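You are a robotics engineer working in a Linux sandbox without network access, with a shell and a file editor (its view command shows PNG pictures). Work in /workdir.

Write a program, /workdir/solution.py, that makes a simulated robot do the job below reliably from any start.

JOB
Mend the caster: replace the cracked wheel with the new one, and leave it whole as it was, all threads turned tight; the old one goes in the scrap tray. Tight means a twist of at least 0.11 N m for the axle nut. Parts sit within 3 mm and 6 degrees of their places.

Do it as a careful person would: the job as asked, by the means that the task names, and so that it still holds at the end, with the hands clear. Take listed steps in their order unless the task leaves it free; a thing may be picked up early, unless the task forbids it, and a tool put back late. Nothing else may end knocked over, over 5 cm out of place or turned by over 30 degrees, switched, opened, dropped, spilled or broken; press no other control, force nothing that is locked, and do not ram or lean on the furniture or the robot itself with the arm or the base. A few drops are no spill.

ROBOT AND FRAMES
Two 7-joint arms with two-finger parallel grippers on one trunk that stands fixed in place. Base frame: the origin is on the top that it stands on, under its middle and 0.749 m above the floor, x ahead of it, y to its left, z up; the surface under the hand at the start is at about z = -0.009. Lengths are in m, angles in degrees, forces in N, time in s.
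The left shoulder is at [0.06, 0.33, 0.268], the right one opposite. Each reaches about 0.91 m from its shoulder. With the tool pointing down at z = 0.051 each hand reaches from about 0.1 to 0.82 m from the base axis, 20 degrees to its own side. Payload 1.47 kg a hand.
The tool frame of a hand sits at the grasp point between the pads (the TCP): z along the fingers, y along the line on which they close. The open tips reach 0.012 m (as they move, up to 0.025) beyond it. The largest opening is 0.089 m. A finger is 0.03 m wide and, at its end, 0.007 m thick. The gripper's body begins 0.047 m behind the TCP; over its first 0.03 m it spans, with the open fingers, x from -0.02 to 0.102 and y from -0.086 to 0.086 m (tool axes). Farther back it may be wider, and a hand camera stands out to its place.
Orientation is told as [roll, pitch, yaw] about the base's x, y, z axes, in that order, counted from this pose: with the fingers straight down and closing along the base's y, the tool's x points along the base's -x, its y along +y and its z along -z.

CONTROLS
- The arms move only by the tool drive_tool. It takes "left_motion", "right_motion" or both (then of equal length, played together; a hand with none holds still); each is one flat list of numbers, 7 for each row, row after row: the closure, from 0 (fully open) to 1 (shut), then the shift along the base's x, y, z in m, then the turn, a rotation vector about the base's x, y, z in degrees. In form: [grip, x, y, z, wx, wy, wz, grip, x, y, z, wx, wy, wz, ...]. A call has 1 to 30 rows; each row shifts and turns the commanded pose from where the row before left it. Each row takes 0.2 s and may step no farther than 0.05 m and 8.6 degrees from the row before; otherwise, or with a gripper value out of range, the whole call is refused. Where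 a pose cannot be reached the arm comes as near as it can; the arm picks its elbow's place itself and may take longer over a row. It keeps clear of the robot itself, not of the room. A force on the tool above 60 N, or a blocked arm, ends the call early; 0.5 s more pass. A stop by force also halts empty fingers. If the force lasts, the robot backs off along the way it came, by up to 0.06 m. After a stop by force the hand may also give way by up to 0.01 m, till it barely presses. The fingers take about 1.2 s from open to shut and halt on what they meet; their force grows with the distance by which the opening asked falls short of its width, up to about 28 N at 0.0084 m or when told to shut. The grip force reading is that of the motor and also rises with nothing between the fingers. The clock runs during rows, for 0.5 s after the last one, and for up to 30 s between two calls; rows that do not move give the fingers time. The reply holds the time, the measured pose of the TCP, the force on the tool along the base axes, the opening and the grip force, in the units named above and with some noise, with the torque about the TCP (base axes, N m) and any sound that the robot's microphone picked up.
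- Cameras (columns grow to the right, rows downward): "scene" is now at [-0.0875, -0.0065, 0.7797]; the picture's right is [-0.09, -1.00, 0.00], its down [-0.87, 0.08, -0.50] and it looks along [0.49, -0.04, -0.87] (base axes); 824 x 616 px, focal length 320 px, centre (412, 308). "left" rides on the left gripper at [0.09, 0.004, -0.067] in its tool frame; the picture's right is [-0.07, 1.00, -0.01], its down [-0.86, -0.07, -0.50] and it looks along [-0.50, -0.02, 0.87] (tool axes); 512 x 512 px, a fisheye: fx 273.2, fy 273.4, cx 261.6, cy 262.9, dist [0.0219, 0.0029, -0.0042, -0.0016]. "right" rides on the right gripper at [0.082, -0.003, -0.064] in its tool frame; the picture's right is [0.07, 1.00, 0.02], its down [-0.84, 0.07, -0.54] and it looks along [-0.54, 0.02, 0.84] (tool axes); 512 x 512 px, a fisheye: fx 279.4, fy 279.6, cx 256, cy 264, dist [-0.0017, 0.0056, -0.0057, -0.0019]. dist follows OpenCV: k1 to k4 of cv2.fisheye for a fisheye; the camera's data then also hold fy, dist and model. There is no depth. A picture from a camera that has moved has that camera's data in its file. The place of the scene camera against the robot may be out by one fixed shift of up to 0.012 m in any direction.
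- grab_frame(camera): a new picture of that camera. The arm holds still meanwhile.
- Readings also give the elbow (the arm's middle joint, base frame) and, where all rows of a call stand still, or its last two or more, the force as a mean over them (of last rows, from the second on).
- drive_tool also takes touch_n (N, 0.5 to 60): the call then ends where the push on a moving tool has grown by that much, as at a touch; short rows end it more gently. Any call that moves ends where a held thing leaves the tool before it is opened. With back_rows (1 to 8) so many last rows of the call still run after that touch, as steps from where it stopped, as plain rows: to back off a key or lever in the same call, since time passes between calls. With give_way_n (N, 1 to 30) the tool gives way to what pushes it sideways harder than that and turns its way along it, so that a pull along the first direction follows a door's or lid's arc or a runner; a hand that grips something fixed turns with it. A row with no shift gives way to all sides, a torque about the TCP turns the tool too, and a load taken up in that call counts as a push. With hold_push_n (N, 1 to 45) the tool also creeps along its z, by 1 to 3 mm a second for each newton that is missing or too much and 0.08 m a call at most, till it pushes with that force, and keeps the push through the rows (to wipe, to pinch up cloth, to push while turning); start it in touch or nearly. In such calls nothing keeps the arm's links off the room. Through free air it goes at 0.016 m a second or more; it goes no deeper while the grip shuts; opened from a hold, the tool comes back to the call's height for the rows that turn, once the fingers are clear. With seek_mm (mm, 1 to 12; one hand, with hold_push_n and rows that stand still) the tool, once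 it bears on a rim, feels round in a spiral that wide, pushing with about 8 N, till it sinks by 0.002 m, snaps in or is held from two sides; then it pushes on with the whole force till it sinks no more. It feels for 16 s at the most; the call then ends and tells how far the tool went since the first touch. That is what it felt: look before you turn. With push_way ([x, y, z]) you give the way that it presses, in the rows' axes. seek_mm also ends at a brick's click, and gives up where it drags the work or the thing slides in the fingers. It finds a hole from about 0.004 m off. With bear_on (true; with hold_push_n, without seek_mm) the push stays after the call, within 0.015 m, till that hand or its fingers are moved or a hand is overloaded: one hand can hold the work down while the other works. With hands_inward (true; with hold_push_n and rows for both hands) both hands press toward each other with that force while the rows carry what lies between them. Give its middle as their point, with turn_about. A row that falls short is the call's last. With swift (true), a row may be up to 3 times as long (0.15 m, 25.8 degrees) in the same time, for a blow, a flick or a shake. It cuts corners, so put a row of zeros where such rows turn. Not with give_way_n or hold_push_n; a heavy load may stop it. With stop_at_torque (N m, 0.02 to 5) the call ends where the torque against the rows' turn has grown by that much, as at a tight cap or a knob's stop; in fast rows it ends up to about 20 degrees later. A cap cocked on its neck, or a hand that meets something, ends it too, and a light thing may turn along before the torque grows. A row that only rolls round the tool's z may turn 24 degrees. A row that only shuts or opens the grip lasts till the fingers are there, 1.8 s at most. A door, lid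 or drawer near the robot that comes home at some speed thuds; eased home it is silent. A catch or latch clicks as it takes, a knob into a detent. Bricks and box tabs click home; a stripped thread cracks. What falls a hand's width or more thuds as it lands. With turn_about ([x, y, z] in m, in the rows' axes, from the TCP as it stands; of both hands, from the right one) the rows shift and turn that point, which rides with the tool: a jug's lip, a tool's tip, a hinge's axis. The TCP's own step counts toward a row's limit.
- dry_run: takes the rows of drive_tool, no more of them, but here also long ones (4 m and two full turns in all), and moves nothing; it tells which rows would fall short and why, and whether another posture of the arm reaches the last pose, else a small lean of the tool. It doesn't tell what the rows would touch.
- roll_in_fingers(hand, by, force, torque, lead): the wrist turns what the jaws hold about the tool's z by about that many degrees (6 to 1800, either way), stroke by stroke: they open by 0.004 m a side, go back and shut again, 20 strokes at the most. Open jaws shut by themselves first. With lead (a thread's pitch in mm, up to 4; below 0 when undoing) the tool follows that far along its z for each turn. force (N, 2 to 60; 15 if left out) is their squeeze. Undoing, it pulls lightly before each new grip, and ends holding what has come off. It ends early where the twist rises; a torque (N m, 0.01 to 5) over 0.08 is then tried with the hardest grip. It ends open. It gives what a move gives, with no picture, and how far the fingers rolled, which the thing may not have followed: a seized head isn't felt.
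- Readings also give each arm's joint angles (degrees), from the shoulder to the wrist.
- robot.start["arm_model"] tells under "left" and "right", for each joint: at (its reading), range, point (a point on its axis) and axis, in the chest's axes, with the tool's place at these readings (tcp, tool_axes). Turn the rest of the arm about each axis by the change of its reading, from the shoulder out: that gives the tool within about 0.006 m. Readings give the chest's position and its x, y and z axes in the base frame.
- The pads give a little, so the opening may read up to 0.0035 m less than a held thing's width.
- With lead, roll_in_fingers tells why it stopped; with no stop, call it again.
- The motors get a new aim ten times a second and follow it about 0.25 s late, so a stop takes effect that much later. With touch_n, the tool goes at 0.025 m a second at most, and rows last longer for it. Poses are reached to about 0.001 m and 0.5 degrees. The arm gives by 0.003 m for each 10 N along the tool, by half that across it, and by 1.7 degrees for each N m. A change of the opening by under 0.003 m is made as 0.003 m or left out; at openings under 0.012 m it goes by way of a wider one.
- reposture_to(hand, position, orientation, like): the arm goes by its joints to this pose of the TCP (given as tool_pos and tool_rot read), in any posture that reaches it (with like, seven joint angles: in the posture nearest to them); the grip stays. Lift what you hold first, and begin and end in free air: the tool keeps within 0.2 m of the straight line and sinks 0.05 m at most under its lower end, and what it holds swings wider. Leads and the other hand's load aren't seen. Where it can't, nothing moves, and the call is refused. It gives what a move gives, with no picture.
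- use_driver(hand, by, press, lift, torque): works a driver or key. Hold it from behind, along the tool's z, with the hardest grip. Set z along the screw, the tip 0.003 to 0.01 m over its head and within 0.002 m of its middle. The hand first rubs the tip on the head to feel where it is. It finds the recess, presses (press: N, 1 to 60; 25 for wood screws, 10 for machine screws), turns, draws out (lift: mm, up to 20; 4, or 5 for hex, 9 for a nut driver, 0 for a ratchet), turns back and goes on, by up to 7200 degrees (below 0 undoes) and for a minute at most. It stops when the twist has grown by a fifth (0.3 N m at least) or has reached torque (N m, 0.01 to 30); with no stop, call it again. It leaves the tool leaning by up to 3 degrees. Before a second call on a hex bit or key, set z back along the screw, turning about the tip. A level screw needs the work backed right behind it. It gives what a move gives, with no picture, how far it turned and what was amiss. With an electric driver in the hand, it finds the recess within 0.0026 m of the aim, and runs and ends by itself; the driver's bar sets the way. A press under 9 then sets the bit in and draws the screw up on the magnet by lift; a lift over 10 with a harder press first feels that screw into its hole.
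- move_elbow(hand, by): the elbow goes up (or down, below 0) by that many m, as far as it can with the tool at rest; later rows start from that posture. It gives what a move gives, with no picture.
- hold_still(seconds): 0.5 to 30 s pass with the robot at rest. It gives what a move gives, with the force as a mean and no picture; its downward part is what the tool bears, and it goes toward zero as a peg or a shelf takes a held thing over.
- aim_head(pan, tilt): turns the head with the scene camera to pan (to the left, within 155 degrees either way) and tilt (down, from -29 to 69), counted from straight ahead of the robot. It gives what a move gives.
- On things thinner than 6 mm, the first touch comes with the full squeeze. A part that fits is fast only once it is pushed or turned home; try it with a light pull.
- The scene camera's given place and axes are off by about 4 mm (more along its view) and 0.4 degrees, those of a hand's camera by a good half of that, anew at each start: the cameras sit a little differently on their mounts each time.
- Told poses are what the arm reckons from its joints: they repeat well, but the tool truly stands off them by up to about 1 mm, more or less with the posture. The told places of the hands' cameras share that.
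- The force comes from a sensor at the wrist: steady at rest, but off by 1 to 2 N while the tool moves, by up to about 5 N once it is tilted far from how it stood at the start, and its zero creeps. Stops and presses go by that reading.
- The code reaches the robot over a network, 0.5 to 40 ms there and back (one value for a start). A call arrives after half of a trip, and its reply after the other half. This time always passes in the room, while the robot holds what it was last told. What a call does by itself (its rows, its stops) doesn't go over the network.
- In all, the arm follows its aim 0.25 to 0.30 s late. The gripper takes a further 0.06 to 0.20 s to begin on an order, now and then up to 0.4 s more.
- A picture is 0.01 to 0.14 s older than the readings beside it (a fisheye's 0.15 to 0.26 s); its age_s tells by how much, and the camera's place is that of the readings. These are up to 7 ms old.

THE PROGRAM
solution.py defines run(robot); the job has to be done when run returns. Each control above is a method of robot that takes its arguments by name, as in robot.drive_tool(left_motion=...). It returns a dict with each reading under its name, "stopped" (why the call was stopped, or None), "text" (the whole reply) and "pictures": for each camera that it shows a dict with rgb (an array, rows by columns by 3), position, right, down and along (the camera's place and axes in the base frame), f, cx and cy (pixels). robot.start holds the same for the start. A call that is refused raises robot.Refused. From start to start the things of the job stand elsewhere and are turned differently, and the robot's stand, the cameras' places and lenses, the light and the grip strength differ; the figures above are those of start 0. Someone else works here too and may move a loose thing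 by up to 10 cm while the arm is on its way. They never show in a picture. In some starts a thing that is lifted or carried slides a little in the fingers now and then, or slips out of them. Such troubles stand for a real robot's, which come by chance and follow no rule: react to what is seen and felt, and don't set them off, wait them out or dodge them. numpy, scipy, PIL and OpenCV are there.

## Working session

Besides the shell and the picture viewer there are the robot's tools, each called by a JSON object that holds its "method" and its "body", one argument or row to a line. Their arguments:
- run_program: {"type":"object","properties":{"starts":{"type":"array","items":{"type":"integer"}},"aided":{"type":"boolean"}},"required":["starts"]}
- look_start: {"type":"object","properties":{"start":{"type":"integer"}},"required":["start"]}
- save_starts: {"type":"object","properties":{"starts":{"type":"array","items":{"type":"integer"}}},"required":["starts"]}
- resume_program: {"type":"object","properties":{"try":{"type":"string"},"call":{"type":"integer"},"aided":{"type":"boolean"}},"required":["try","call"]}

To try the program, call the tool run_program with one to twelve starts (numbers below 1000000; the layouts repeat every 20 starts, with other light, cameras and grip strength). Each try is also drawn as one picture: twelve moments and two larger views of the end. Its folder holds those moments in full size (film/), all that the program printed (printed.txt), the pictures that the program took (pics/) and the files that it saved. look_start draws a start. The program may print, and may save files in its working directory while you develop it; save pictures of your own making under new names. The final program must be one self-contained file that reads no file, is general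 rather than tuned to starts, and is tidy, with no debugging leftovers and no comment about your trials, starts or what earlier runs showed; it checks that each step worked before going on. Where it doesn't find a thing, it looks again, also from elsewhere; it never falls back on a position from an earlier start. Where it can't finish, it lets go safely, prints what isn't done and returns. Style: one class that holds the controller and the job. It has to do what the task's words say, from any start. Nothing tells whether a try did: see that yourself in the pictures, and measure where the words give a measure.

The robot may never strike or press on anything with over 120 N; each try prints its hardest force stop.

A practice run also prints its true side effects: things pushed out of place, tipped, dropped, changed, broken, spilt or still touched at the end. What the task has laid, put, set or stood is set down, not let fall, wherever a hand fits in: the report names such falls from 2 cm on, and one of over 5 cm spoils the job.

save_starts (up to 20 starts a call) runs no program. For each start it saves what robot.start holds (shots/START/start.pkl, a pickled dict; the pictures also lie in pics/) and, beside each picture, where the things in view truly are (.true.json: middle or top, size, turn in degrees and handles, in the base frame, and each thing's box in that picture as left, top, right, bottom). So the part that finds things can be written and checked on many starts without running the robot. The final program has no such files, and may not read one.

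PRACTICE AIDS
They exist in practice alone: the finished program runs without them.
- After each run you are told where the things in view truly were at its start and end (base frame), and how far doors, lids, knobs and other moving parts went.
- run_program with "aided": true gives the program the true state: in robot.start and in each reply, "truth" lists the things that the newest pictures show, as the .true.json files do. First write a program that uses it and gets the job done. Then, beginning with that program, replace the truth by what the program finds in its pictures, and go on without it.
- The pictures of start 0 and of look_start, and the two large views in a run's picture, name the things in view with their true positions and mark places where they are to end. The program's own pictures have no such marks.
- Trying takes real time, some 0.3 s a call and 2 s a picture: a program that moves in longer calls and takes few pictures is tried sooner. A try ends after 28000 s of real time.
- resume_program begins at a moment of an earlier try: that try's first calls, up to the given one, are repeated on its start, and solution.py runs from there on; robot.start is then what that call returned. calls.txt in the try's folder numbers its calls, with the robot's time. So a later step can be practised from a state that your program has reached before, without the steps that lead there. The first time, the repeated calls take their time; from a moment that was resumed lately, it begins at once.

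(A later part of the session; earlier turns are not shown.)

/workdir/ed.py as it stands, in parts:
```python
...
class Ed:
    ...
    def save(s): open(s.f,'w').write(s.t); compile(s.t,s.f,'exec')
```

View /workdir/runs/057_start408/film.png

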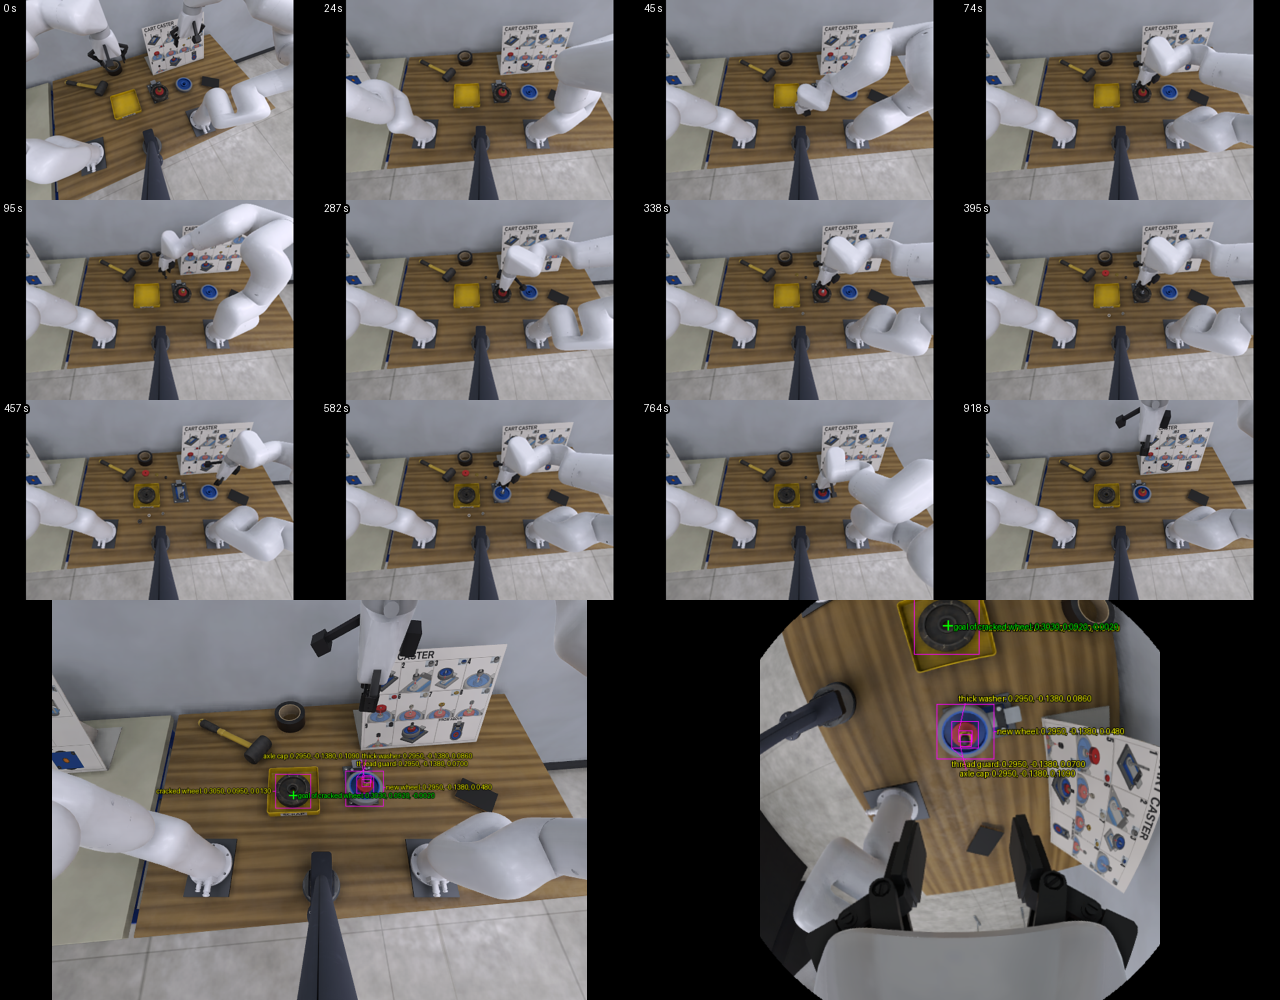

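```bash
cd /workdir && ls runs/057_start408; grep -n "roll_in" runs/057_start408/calls.txt | cut -c1-260; grep -h "roll_.*'by': 1800" runs/055_start36[01]/log.txt | cut -c1-420
```

```text
calls.txt
film
film.png
pics
printed.txt
solution.py
62:62 169.9 s roll_in_fingers
63:63 242.8 s roll_in_fingers
64:64 286.9 s roll_in_fingers
343:343 764.3 s roll_in_fingers
344:344 825.5 s roll_in_fingers
345:345 859.2 s roll_in_fingers
    #557 roll_ {'by': 1800} t 1085.0 [0.2639, -0.0848, 0.1165] [0.0, -0.4, -34.1] F [0.2, 0.1, 0.3] M [-0.02, 0.04, 0.0] g 0.0256  ['fingers rolled: 1050.0', 'strokes: 7']
    #558 roll_ {'by': 1800} t 1152.7 [0.2637, -0.0848, 0.1134] [-0.9, 0.4, 123.6] F [0.8, 0.4, 0.3] M [-0.06, 0.14, 0.01] g 0.0259 the twist at the wrist rose to the torque asked for ['fingers rolled: 799.0', 'strokes: 7']
    #373 roll_ {'by': 1800} t 793.9 [0.3075, -0.0149, 0.1265] [0.9, -0.2, -23.5] F [0.3, -0.3, 0.2] M [0.06, 0.06, -0.01] g 0.0259  ['fingers rolled: 1050.0', 'strokes: 7']
    #374 roll_ {'by': 1800} t 862.1 [0.3076, -0.0151, 0.1223] [-1.2, -0.2, 135.8] F [0.4, -0.2, 0.1] M [0.03, 0.06, -0.01] g 0.0257 the twist at the wrist rose to the torque asked for ['fingers rolled: 729.0', 'strokes: 7']
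```

{"method": "run_program", "body": {
  "starts": [412,413,414,415,416,417,418,419,420,421,422,423]
}}

```text
start 412: the program ran to its end; ended at 855 s after 349 calls; force stops 0; side effects: none; picture: runs/058_start412/film.png
truly, at the start (base frame, m): 
truly, at the end (base frame, m): new wheel middle [0.286, -0.032, 0.048], turned -15.0 degrees; thread guard middle [0.286, -0.032, 0.071], turned -83.0 degrees; axle spacer middle [0.286, -0.032, 0.081], turned -94.0 degrees; thick washer middle [0.287, -0.032, 0.087], turned -85.0 degrees; axle cap middle [0.286, -0.032, 0.11], turned -41.0 degrees; cracked wheel middle [0.298, 0.193, 0.013], turned -85.0 degrees; scrap top [0.299, 0.19, -0.003], turned -84.0 degrees; scrap tray middle [0.299, 0.19, 0.01], turned -84.0 degrees
The caster is mended and the cracked wheel lies in the scrap tray.

start 413: the program ran to its end; ended at 871 s after 372 calls; force stops 0; side effects: none; picture: runs/058_start413/film.png
truly, at the start (base frame, m): new wheel middle [0.25, -0.356, 0.008], turned -143.0 degrees; thread guard middle [0.232, -0.17, 0.07], turned -90.0 degrees; axle spacer middle [0.232, -0.17, 0.081], turned -90.0 degrees; thick washer middle [0.232, -0.17, 0.087], turned -90.0 degrees; axle nut middle [0.232, -0.17, 0.095], turned -90.0 degrees; axle cap middle [0.232, -0.17, 0.111], turned -90.0 degrees; cracked wheel middle [0.232, -0.17, 0.048], turned -90.0 degrees; scrap top [0.25, 0.06, -0.004], turned -93.0 degrees; caster leaflet middle [0.482, -0.402, 0.127], turned -88.0 degrees; duct tape middle [0.557, -0.019, 0.016], turned -40.0 degrees; rubber mallet middle [0.541, 0.261, 0.02], turned -109.0 degrees; scrap tray middle [0.25, 0.06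, 0.01], turned -93.0 degrees; washer rest middle [0.194, -0.552, 0.0], turned -146.0 degrees
truly, at the end (base frame, m): new wheel middle [0.232, -0.17, 0.048], turned 128.0 degrees; thread guard middle [0.232, -0.17, 0.07], turned -178.0 degrees; thick washer middle [0.232, -0.17, 0.087], turned -84.0 degrees; axle nut middle [0.232, -0.17, 0.095], turned -10.0 degrees; axle cap middle [0.232, -0.17, 0.111], turned -14.0 degrees; cracked wheel middle [0.251, 0.067, 0.012], turned -90.0 degrees; scrap top [0.251, 0.059, -0.004], turned -93.0 degrees; scrap tray middle [0.251, 0.059, 0.01], turned -93.0 degrees
The caster is mended and the cracked wheel lies in the scrap tray.

start 414: the program ran to its end; ended at 949 s after 370 calls; force stops 0; side effects: none; picture: runs/058_start414/film.png
truly, at the start (base frame, m): new wheel middle [0.28, -0.157, 0.006], turned 173.0 degrees; thread guard middle [0.302, -0.02, 0.07], turned -87.0 degrees; thick washer middle [0.302, -0.02, 0.087], turned -87.0 degrees; axle nut middle [0.302, -0.02, 0.095], turned -87.0 degrees; axle cap middle [0.302, -0.02, 0.11], turned -87.0 degrees; cracked wheel middle [0.302, -0.02, 0.047], turned -87.0 degrees; scrap top [0.318, 0.207, -0.005], turned -86.0 degrees; caster leaflet middle [0.579, -0.172, 0.131], turned -94.0 degrees; scrap tray middle [0.318, 0.207, 0.009], turned -86.0 degrees; duct tape middle [0.601, 0.199, 0.013], turned -42.0 degrees
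truly, at the end (base frame, m): new wheel middle [0.302, -0.02, 0.047], turned -172.0 degrees; thread guard middle [0.302, -0.02, 0.07], turned -177.0 degrees; thick washer middle [0.302, -0.02, 0.087], turned -88.0 degrees; axle cap middle [0.302, -0.02, 0.11], turned -110.0 degrees; cracked wheel middle [0.319, 0.207, 0.011], turned -87.0 degrees; scrap top [0.318, 0.207, -0.005], turned -86.0 degrees; scrap tray middle [0.318, 0.207, 0.009], turned -86.0 degrees
The caster is mended and the cracked wheel lies in the scrap tray.

start 415: the program ran to its end; ended at 993 s after 464 calls; force stops 0; side effects: none; picture: runs/058_start415/film.png
truly, at the start (base frame, m): new wheel middle [0.214, -0.35, 0.009], turned -155.0 degrees; thread guard middle [0.242, -0.185, 0.07], turned -90.0 degrees; axle spacer middle [0.242, -0.185, 0.08], turned -90.0 degrees; thick washer middle [0.242, -0.185, 0.087], turned -90.0 degrees; axle nut middle [0.242, -0.185, 0.095], turned -90.0 degrees; axle cap middle [0.242, -0.185, 0.11], turned -90.0 degrees; cracked wheel middle [0.242, -0.185, 0.048], turned -90.0 degrees; scrap top [0.262, 0.028, -0.003], turned -94.0 degrees; caster leaflet middle [0.511, -0.369, 0.131], turned -81.0 degrees; washer rest middle [0.272, -0.567, 0.001], turned -55.0 degrees; scrap tray middle [0.262, 0.028, 0.011], turned -94.0 degrees; duct tape middle [0.566, 0.038, 0.017], turned -122.0 degrees
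truly, at the end (base frame, m): new wheel middle [0.242, -0.185, 0.048], turned 130.0 degrees; thread guard middle [0.242, -0.185, 0.07], turned -178.0 degrees; thick washer middle [0.242, -0.185, 0.087], turned 145.0 degrees; axle cap middle [0.242, -0.185, 0.11], turned 56.0 degrees; cracked wheel middle [0.262, 0.029, 0.013], turned -90.0 degrees; scrap top [0.262, 0.028, -0.003], turned -94.0 degrees; scrap tray middle [0.262, 0.028, 0.011], turned -94.0 degrees
Trying again to fit the bearing: the bearing slipped out of the fingers.
Trying again to fit the washer: the fingers missed the washer.
The caster is mended and the cracked wheel lies in the scrap tray.

start 416: the program ran to its end; ended at 867 s after 345 calls; force stops 0; side effects: none; picture: runs/058_start416/film.png
truly, at the start (base frame, m): new wheel middle [0.188, -0.17, 0.012], turned 32.0 degrees; thread guard middle [0.215, -0.021, 0.072], turned -91.0 degrees; thick washer middle [0.215, -0.021, 0.087], turned -91.0 degrees; axle nut middle [0.215, -0.021, 0.095], turned -91.0 degrees; axle cap middle [0.215, -0.021, 0.109], turned -91.0 degrees; cracked wheel middle [0.215, -0.021, 0.05], turned -91.0 degrees; scrap top [0.25, 0.187, 0.002], turned -101.0 degrees; caster leaflet middle [0.446, -0.349, 0.13], turned -83.0 degrees; scrap tray middle [0.25, 0.187, 0.015], turned -101.0 degrees; duct tape middle [0.513, 0.171, 0.023], turned -38.0 degrees; washer rest middle [0.227, -0.389, 0.005], turned -99.0 degrees; rubber mallet middle [0.521, 0.466, 0.026], turned -113.0 degrees
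truly, at the end (base frame, m): new wheel middle [0.216, -0.021, 0.05], turned 32.0 degrees; thread guard middle [0.216, -0.021, 0.072], turned -88.0 degrees; axle spacer middle [0.216, -0.021, 0.081], turned -93.0 degrees; thick washer middle [0.216, -0.021, 0.087], turned -93.0 degrees; axle nut middle [0.215, -0.021, 0.095], turned -7.0 degrees; axle cap middle [0.215, -0.021, 0.109], turned -54.0 degrees; cracked wheel middle [0.25, 0.187, 0.016], turned -91.0 degrees; scrap top [0.25, 0.187, 0.002], turned -101.0 degrees; scrap tray middle [0.25, 0.187, 0.015], turned -101.0 degrees
The caster is mended and the cracked wheel lies in the scrap tray.

start 417: the program ran to its end; ended at 879 s after 376 calls; force stops 0; side effects: none; picture: runs/058_start417/film.png
truly, at the start (base frame, m): new wheel middle [0.236, -0.355, 0.007], turned 5.0 degrees; thread guard middle [0.224, -0.191, 0.069], turned -96.0 degrees; axle spacer middle [0.224, -0.191, 0.079], turned -96.0 degrees; thick washer middle [0.224, -0.191, 0.085], turned -96.0 degrees; axle nut middle [0.224, -0.191, 0.093], turned -96.0 degrees; axle cap middle [0.224, -0.191, 0.108], turned -96.0 degrees; cracked wheel middle [0.224, -0.191, 0.047], turned -96.0 degrees; scrap top [0.272, 0.032, -0.004], turned -89.0 degrees; caster leaflet middle [0.49, -0.481, 0.129], turned -97.0 degrees; scrap tray middle [0.272, 0.032, 0.009], turned -89.0 degrees; duct tape middle [0.597, -0.024, 0.016], turned -76.0 degrees; washer rest middle [0.128, -0.486, -0.001], turned -91.0 degrees; rubber mallet middle [0.6, 0.204, 0.019], turned -86.0 degrees
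truly, at the end (base frame, m): new wheel middle [0.225, -0.191, 0.047], turned -102.0 degrees; thread guard middle [0.225, -0.191, 0.069], turned -96.0 degrees; thick washer middle [0.225, -0.191, 0.085], turned -97.0 degrees; axle cap middle [0.224, -0.191, 0.108], turned -102.0 degrees; cracked wheel middle [0.273, 0.031, 0.011], turned -96.0 degrees; scrap top [0.272, 0.032, -0.004], turned -89.0 degrees; scrap tray middle [0.272, 0.032, 0.009], turned -89.0 degrees
Trying again to fit the new wheel: the fingers missed the new wheel.
The caster is mended and the cracked wheel lies in the scrap tray.

start 418: the program ran to its end; ended at 914 s after 362 calls; force stops 0; side effects: none; picture: runs/058_start418/film.png
truly, at the start (base frame, m): new wheel middle [0.236, -0.302, 0.009], turned -49.0 degrees; thread guard middle [0.264, -0.105, 0.069], turned -94.0 degrees; thick washer middle [0.264, -0.105, 0.085], turned -94.0 degrees; axle nut middle [0.264, -0.105, 0.093], turned -94.0 degrees; axle cap middle [0.264, -0.105, 0.107], turned -94.0 degrees; cracked wheel middle [0.264, -0.105, 0.048], turned -94.0 degrees; scrap top [0.304, 0.126, -0.002], turned -94.0 degrees; scrap tray middle [0.304, 0.126, 0.011], turned -94.0 degrees; caster leaflet middle [0.493, -0.38, 0.122], turned -108.0 degrees
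truly, at the end (base frame, m): new wheel middle [0.264, -0.105, 0.048], turned -128.0 degrees; thread guard middle [0.264, -0.105, 0.069], turned -94.0 degrees; thick washer middle [0.264, -0.105, 0.085], turned -98.0 degrees; axle cap middle [0.264, -0.105, 0.107], turned 50.0 degrees; cracked wheel middle [0.303, 0.129, 0.013], turned -95.0 degrees; scrap top [0.304, 0.126, -0.002], turned -94.0 degrees; scrap tray middle [0.304, 0.126, 0.011], turned -94.0 degrees
The caster is mended and the cracked wheel lies in the scrap tray.

start 419: the program ran to its end; ended at 877 s after 356 calls; force stops 0; side effects: none; picture: runs/058_start419/film.png
truly, at the start (base frame, m): new wheel middle [0.326, 0.212, 0.008], turned -8.0 degrees; thread guard middle [0.292, -0.021, 0.069], turned -92.0 degrees; thick washer middle [0.292, -0.021, 0.085], turned -92.0 degrees; axle nut middle [0.292, -0.021, 0.093], turned -92.0 degrees; axle cap middle [0.292, -0.021, 0.107], turned -92.0 degrees; cracked wheel middle [0.292, -0.021, 0.047], turned -92.0 degrees; scrap top [0.341, -0.183, -0.003], turned -78.0 degrees; caster leaflet middle [0.577, -0.206, 0.128], turned -86.0 degrees; scrap tray middle [0.341, -0.183, 0.01], turned -78.0 degrees; duct tape middle [0.575, 0.165, 0.018], turned -86.0 degrees; washer rest middle [0.246, -0.377, 0.001], turned -106.0 degrees
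truly, at the end (base frame, m): new wheel middle [0.291, -0.021, 0.047], turned 37.0 degrees; thread guard middle [0.291, -0.021, 0.069], turned -92.0 degrees; axle spacer middle [0.291, -0.021, 0.079], turned -92.0 degrees; thick washer middle [0.291, -0.022, 0.085], turned -173.0 degrees; axle nut middle [0.292, -0.021, 0.093], turned -4.0 degrees; axle cap middle [0.292, -0.021, 0.107], turned -98.0 degrees; cracked wheel middle [0.342, -0.186, 0.012], turned 179.0 degrees; scrap top [0.341, -0.183, -0.003], turned -78.0 degrees
The caster is mended and the cracked wheel lies in the scrap tray.

start 420: the program ran to its end; ended at 1033 s after 465 calls; force stops 0; side effects: none; picture: runs/058_start420/film.png
truly, at the start (base frame, m): new wheel middle [0.055, -0.145, 0.006], turned 89.0 degrees; thread guard middle [0.264, -0.085, 0.068], turned -86.0 degrees; thick washer middle [0.264, -0.085, 0.085], turned -86.0 degrees; axle nut middle [0.264, -0.085, 0.093], turned -86.0 degrees; axle cap middle [0.264, -0.085, 0.108], turned -86.0 degrees; cracked wheel middle [0.264, -0.085, 0.046], turned -86.0 degrees; scrap top [0.272, 0.121, -0.005], turned -87.0 degrees; scrap tray middle [0.272, 0.121, 0.009], turned -87.0 degrees; caster leaflet middle [0.511, -0.347, 0.123], turned -80.0 degrees; duct tape middle [0.558, 0.083, 0.014], turned -82.0 degrees; washer rest middle [0.253, -0.396, -0.002], turned -27.0 degrees
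truly, at the end (base frame, m): new wheel middle [0.264, -0.085, 0.046], turned 177.0 degrees; thread guard middle [0.264, -0.086, 0.068], turned 139.0 degrees; axle spacer middle [0.264, -0.086, 0.078], turned -85.0 degrees; thick washer middle [0.264, -0.085, 0.085], turned -90.0 degrees; axle cap middle [0.264, -0.085, 0.108], turned -90.0 degrees; cracked wheel middle [0.273, 0.123, 0.01], turned -86.0 degrees; scrap top [0.272, 0.121, -0.005], turned -87.0 degrees; scrap tray middle [0.272, 0.121, 0.009], turned -87.0 degrees
Trying again to fit the new wheel: the new wheel slipped out of the fingers.
Trying again to fit the new wheel: the new wheel would not go onto the axle.
Trying again to fit the guard: the fingers missed the guard.
The caster is mended and the cracked wheel lies in the scrap tray.

start 421: the program ran to its end; ended at 843 s after 378 calls; force stops 0; side effects: none; picture: runs/058_start421/film.png
truly, at the start (base frame, m): new wheel middle [0.224, -0.172, 0.015], turned 164.0 degrees; thread guard middle [0.307, -0.015, 0.077], turned -94.0 degrees; thick washer middle [0.307, -0.015, 0.094], turned -94.0 degrees; axle nut middle [0.307, -0.015, 0.102], turned -94.0 degrees; axle cap middle [0.307, -0.015, 0.117], turned -94.0 degrees; cracked wheel middle [0.307, -0.015, 0.055], turned -94.0 degrees; scrap top [0.339, 0.185, 0.004], turned -94.0 degrees; scrap tray middle [0.339, 0.185, 0.018], turned -94.0 degrees; duct tape middle [0.631, 0.178, 0.023], turned -81.0 degrees; caster leaflet middle [0.522, -0.348, 0.129], turned -107.0 degrees; rubber mallet middle [0.616, 0.437, 0.027], turned -63.0 degrees
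truly, at the end (base frame, m): new wheel middle [0.307, -0.014, 0.055], turned 164.0 degrees; thread guard middle [0.307, -0.016, 0.077], turned -95.0 degrees; axle spacer middle [0.307, -0.015, 0.087], turned -149.0 degrees; thick washer middle [0.307, -0.015, 0.094], turned -93.0 degrees; axle cap middle [0.307, -0.015, 0.117], turned -110.0 degrees; cracked wheel middle [0.335, 0.187, 0.019], turned -94.0 degrees; scrap top [0.339, 0.185, 0.004], turned -94.0 degrees; scrap tray middle [0.339, 0.185, 0.018], turned -94.0 degrees
Trying again to fit the spacer: the spacer slipped out of the fingers.
The caster is mended and the cracked wheel lies in the scrap tray.

start 422: the program ran to its end; ended at 895 s after 389 calls; force stops 0; side effects: none; picture: runs/058_start422/film.png
truly, at the start (base frame, m): 
truly, at the end (base frame, m): new wheel middle [0.223, -0.14, 0.047], turned 89.0 degrees; thread guard middle [0.222, -0.14, 0.07], turned -175.0 degrees; thick washer middle [0.223, -0.14, 0.086], turned -84.0 degrees; axle cap middle [0.222, -0.14, 0.109], turned 6.0 degrees; cracked wheel middle [0.222, 0.111, 0.012], turned -85.0 degrees; scrap top [0.22, 0.105, -0.004], turned -81.0 degrees; scrap tray middle [0.22, 0.105, 0.01], turned -81.0 degrees
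Trying again to fit the bearing: the fingers missed the bearing.
The caster is mended and the cracked wheel lies in the scrap tray.

start 423: the program ran to its end; ended at 885 s after 353 calls; force stops 0; side effects: none; picture: runs/058_start423/film.png
truly, at the start (base frame, m): new wheel middle [-0.011, -0.178, 0.005], turned -75.0 degrees; thread guard middle [0.188, -0.118, 0.066], turned -95.0 degrees; thick washer middle [0.188, -0.118, 0.083], turned -95.0 degrees; axle nut middle [0.188, -0.118, 0.091], turned -95.0 degrees; axle cap middle [0.188, -0.118, 0.105], turned -95.0 degrees; cracked wheel middle [0.188, -0.118, 0.045], turned -95.0 degrees; scrap top [0.237, 0.103, -0.006], turned -88.0 degrees; duct tape middle [0.514, 0.047, 0.015], turned -123.0 degrees; scrap tray middle [0.237, 0.103, 0.008], turned -88.0 degrees; caster leaflet middle [0.402, -0.433, 0.115], turned -80.0 degrees; rubber mallet middle [0.538, 0.371, 0.019], turned -72.0 degrees
truly, at the end (base frame, m): new wheel middle [0.188, -0.118, 0.045], turned 135.0 degrees; thread guard middle [0.188, -0.118, 0.066], turned -95.0 degrees; thick washer middle [0.188, -0.118, 0.083], turned -95.0 degrees; axle cap middle [0.188, -0.118, 0.105], turned -99.0 degrees; cracked wheel middle [0.24, 0.105, 0.01], turned -95.0 degrees; scrap top [0.237, 0.103, -0.006], turned -88.0 degrees; scrap tray middle [0.237, 0.103, 0.008], turned -88.0 degrees
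The caster is mended and the cracked wheel lies in the scrap tray.
```

```bash
cd /workdir && cmp solution.py runs/058_start423/solution.py && cmp solution.py runs/057_start400/solution.py && echo "same file as tried"; cat runs/05[78]_*/printed.txt | sed -E 's/^Trying again to [^:]*: //; s/(new wheel|washer|bearing|spacer|guard)/PART/' | sort | uniq -c; python3 - <<'EOF'
import glob
from PIL import Image, ImageDraw
fs=sorted(glob.glob('runs/058_*/film.png')); M=Image.new('RGB',(1600,990))
for i,f in enumerate(fs):
    im=Image.open(f).convert('RGB').crop((170,660,490,924)).resize((400,330),Image.LANCZOS); ImageDraw.Draw(im).text((4,4),f.split('/')[1],fill=(255,0,0)); M.paste(im,(i%4*400,i//4*330))
M.save('v/ends.png')
EOF
```

```text
same file as tried
     24 The caster is mended and the cracked wheel lies in the scrap tray.
      7 the PART slipped out of the fingers.
      1 the PART would not go onto the axle.
      5 the fingers missed the PART.
```

View /workdir/v/ends.png

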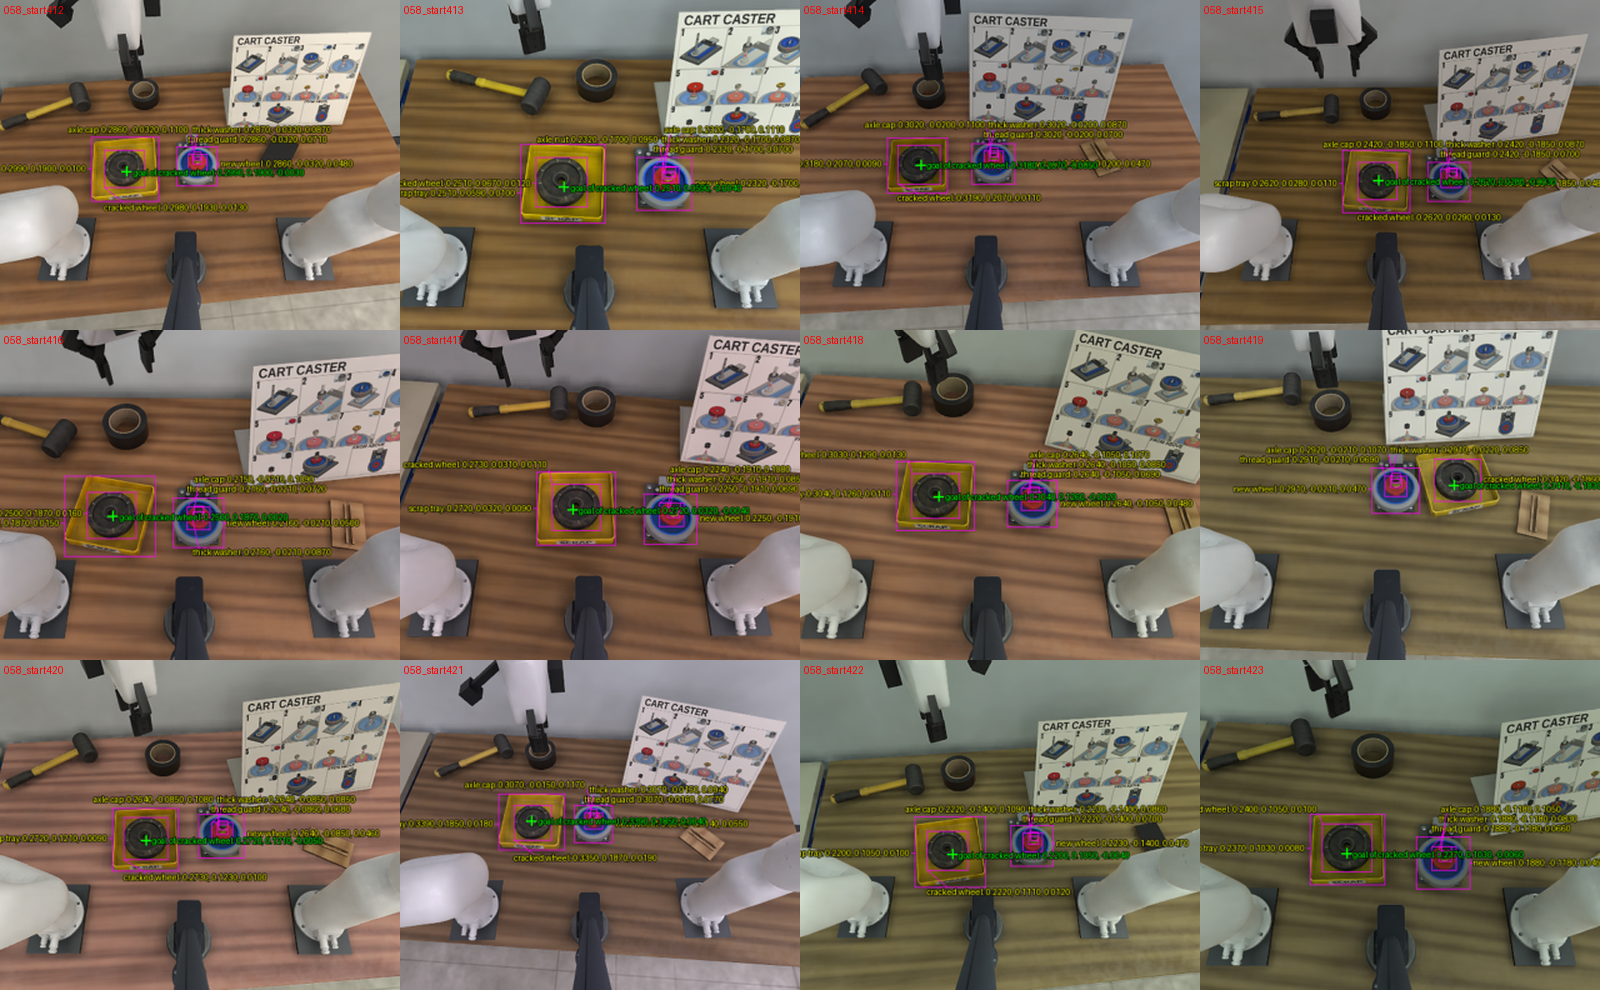

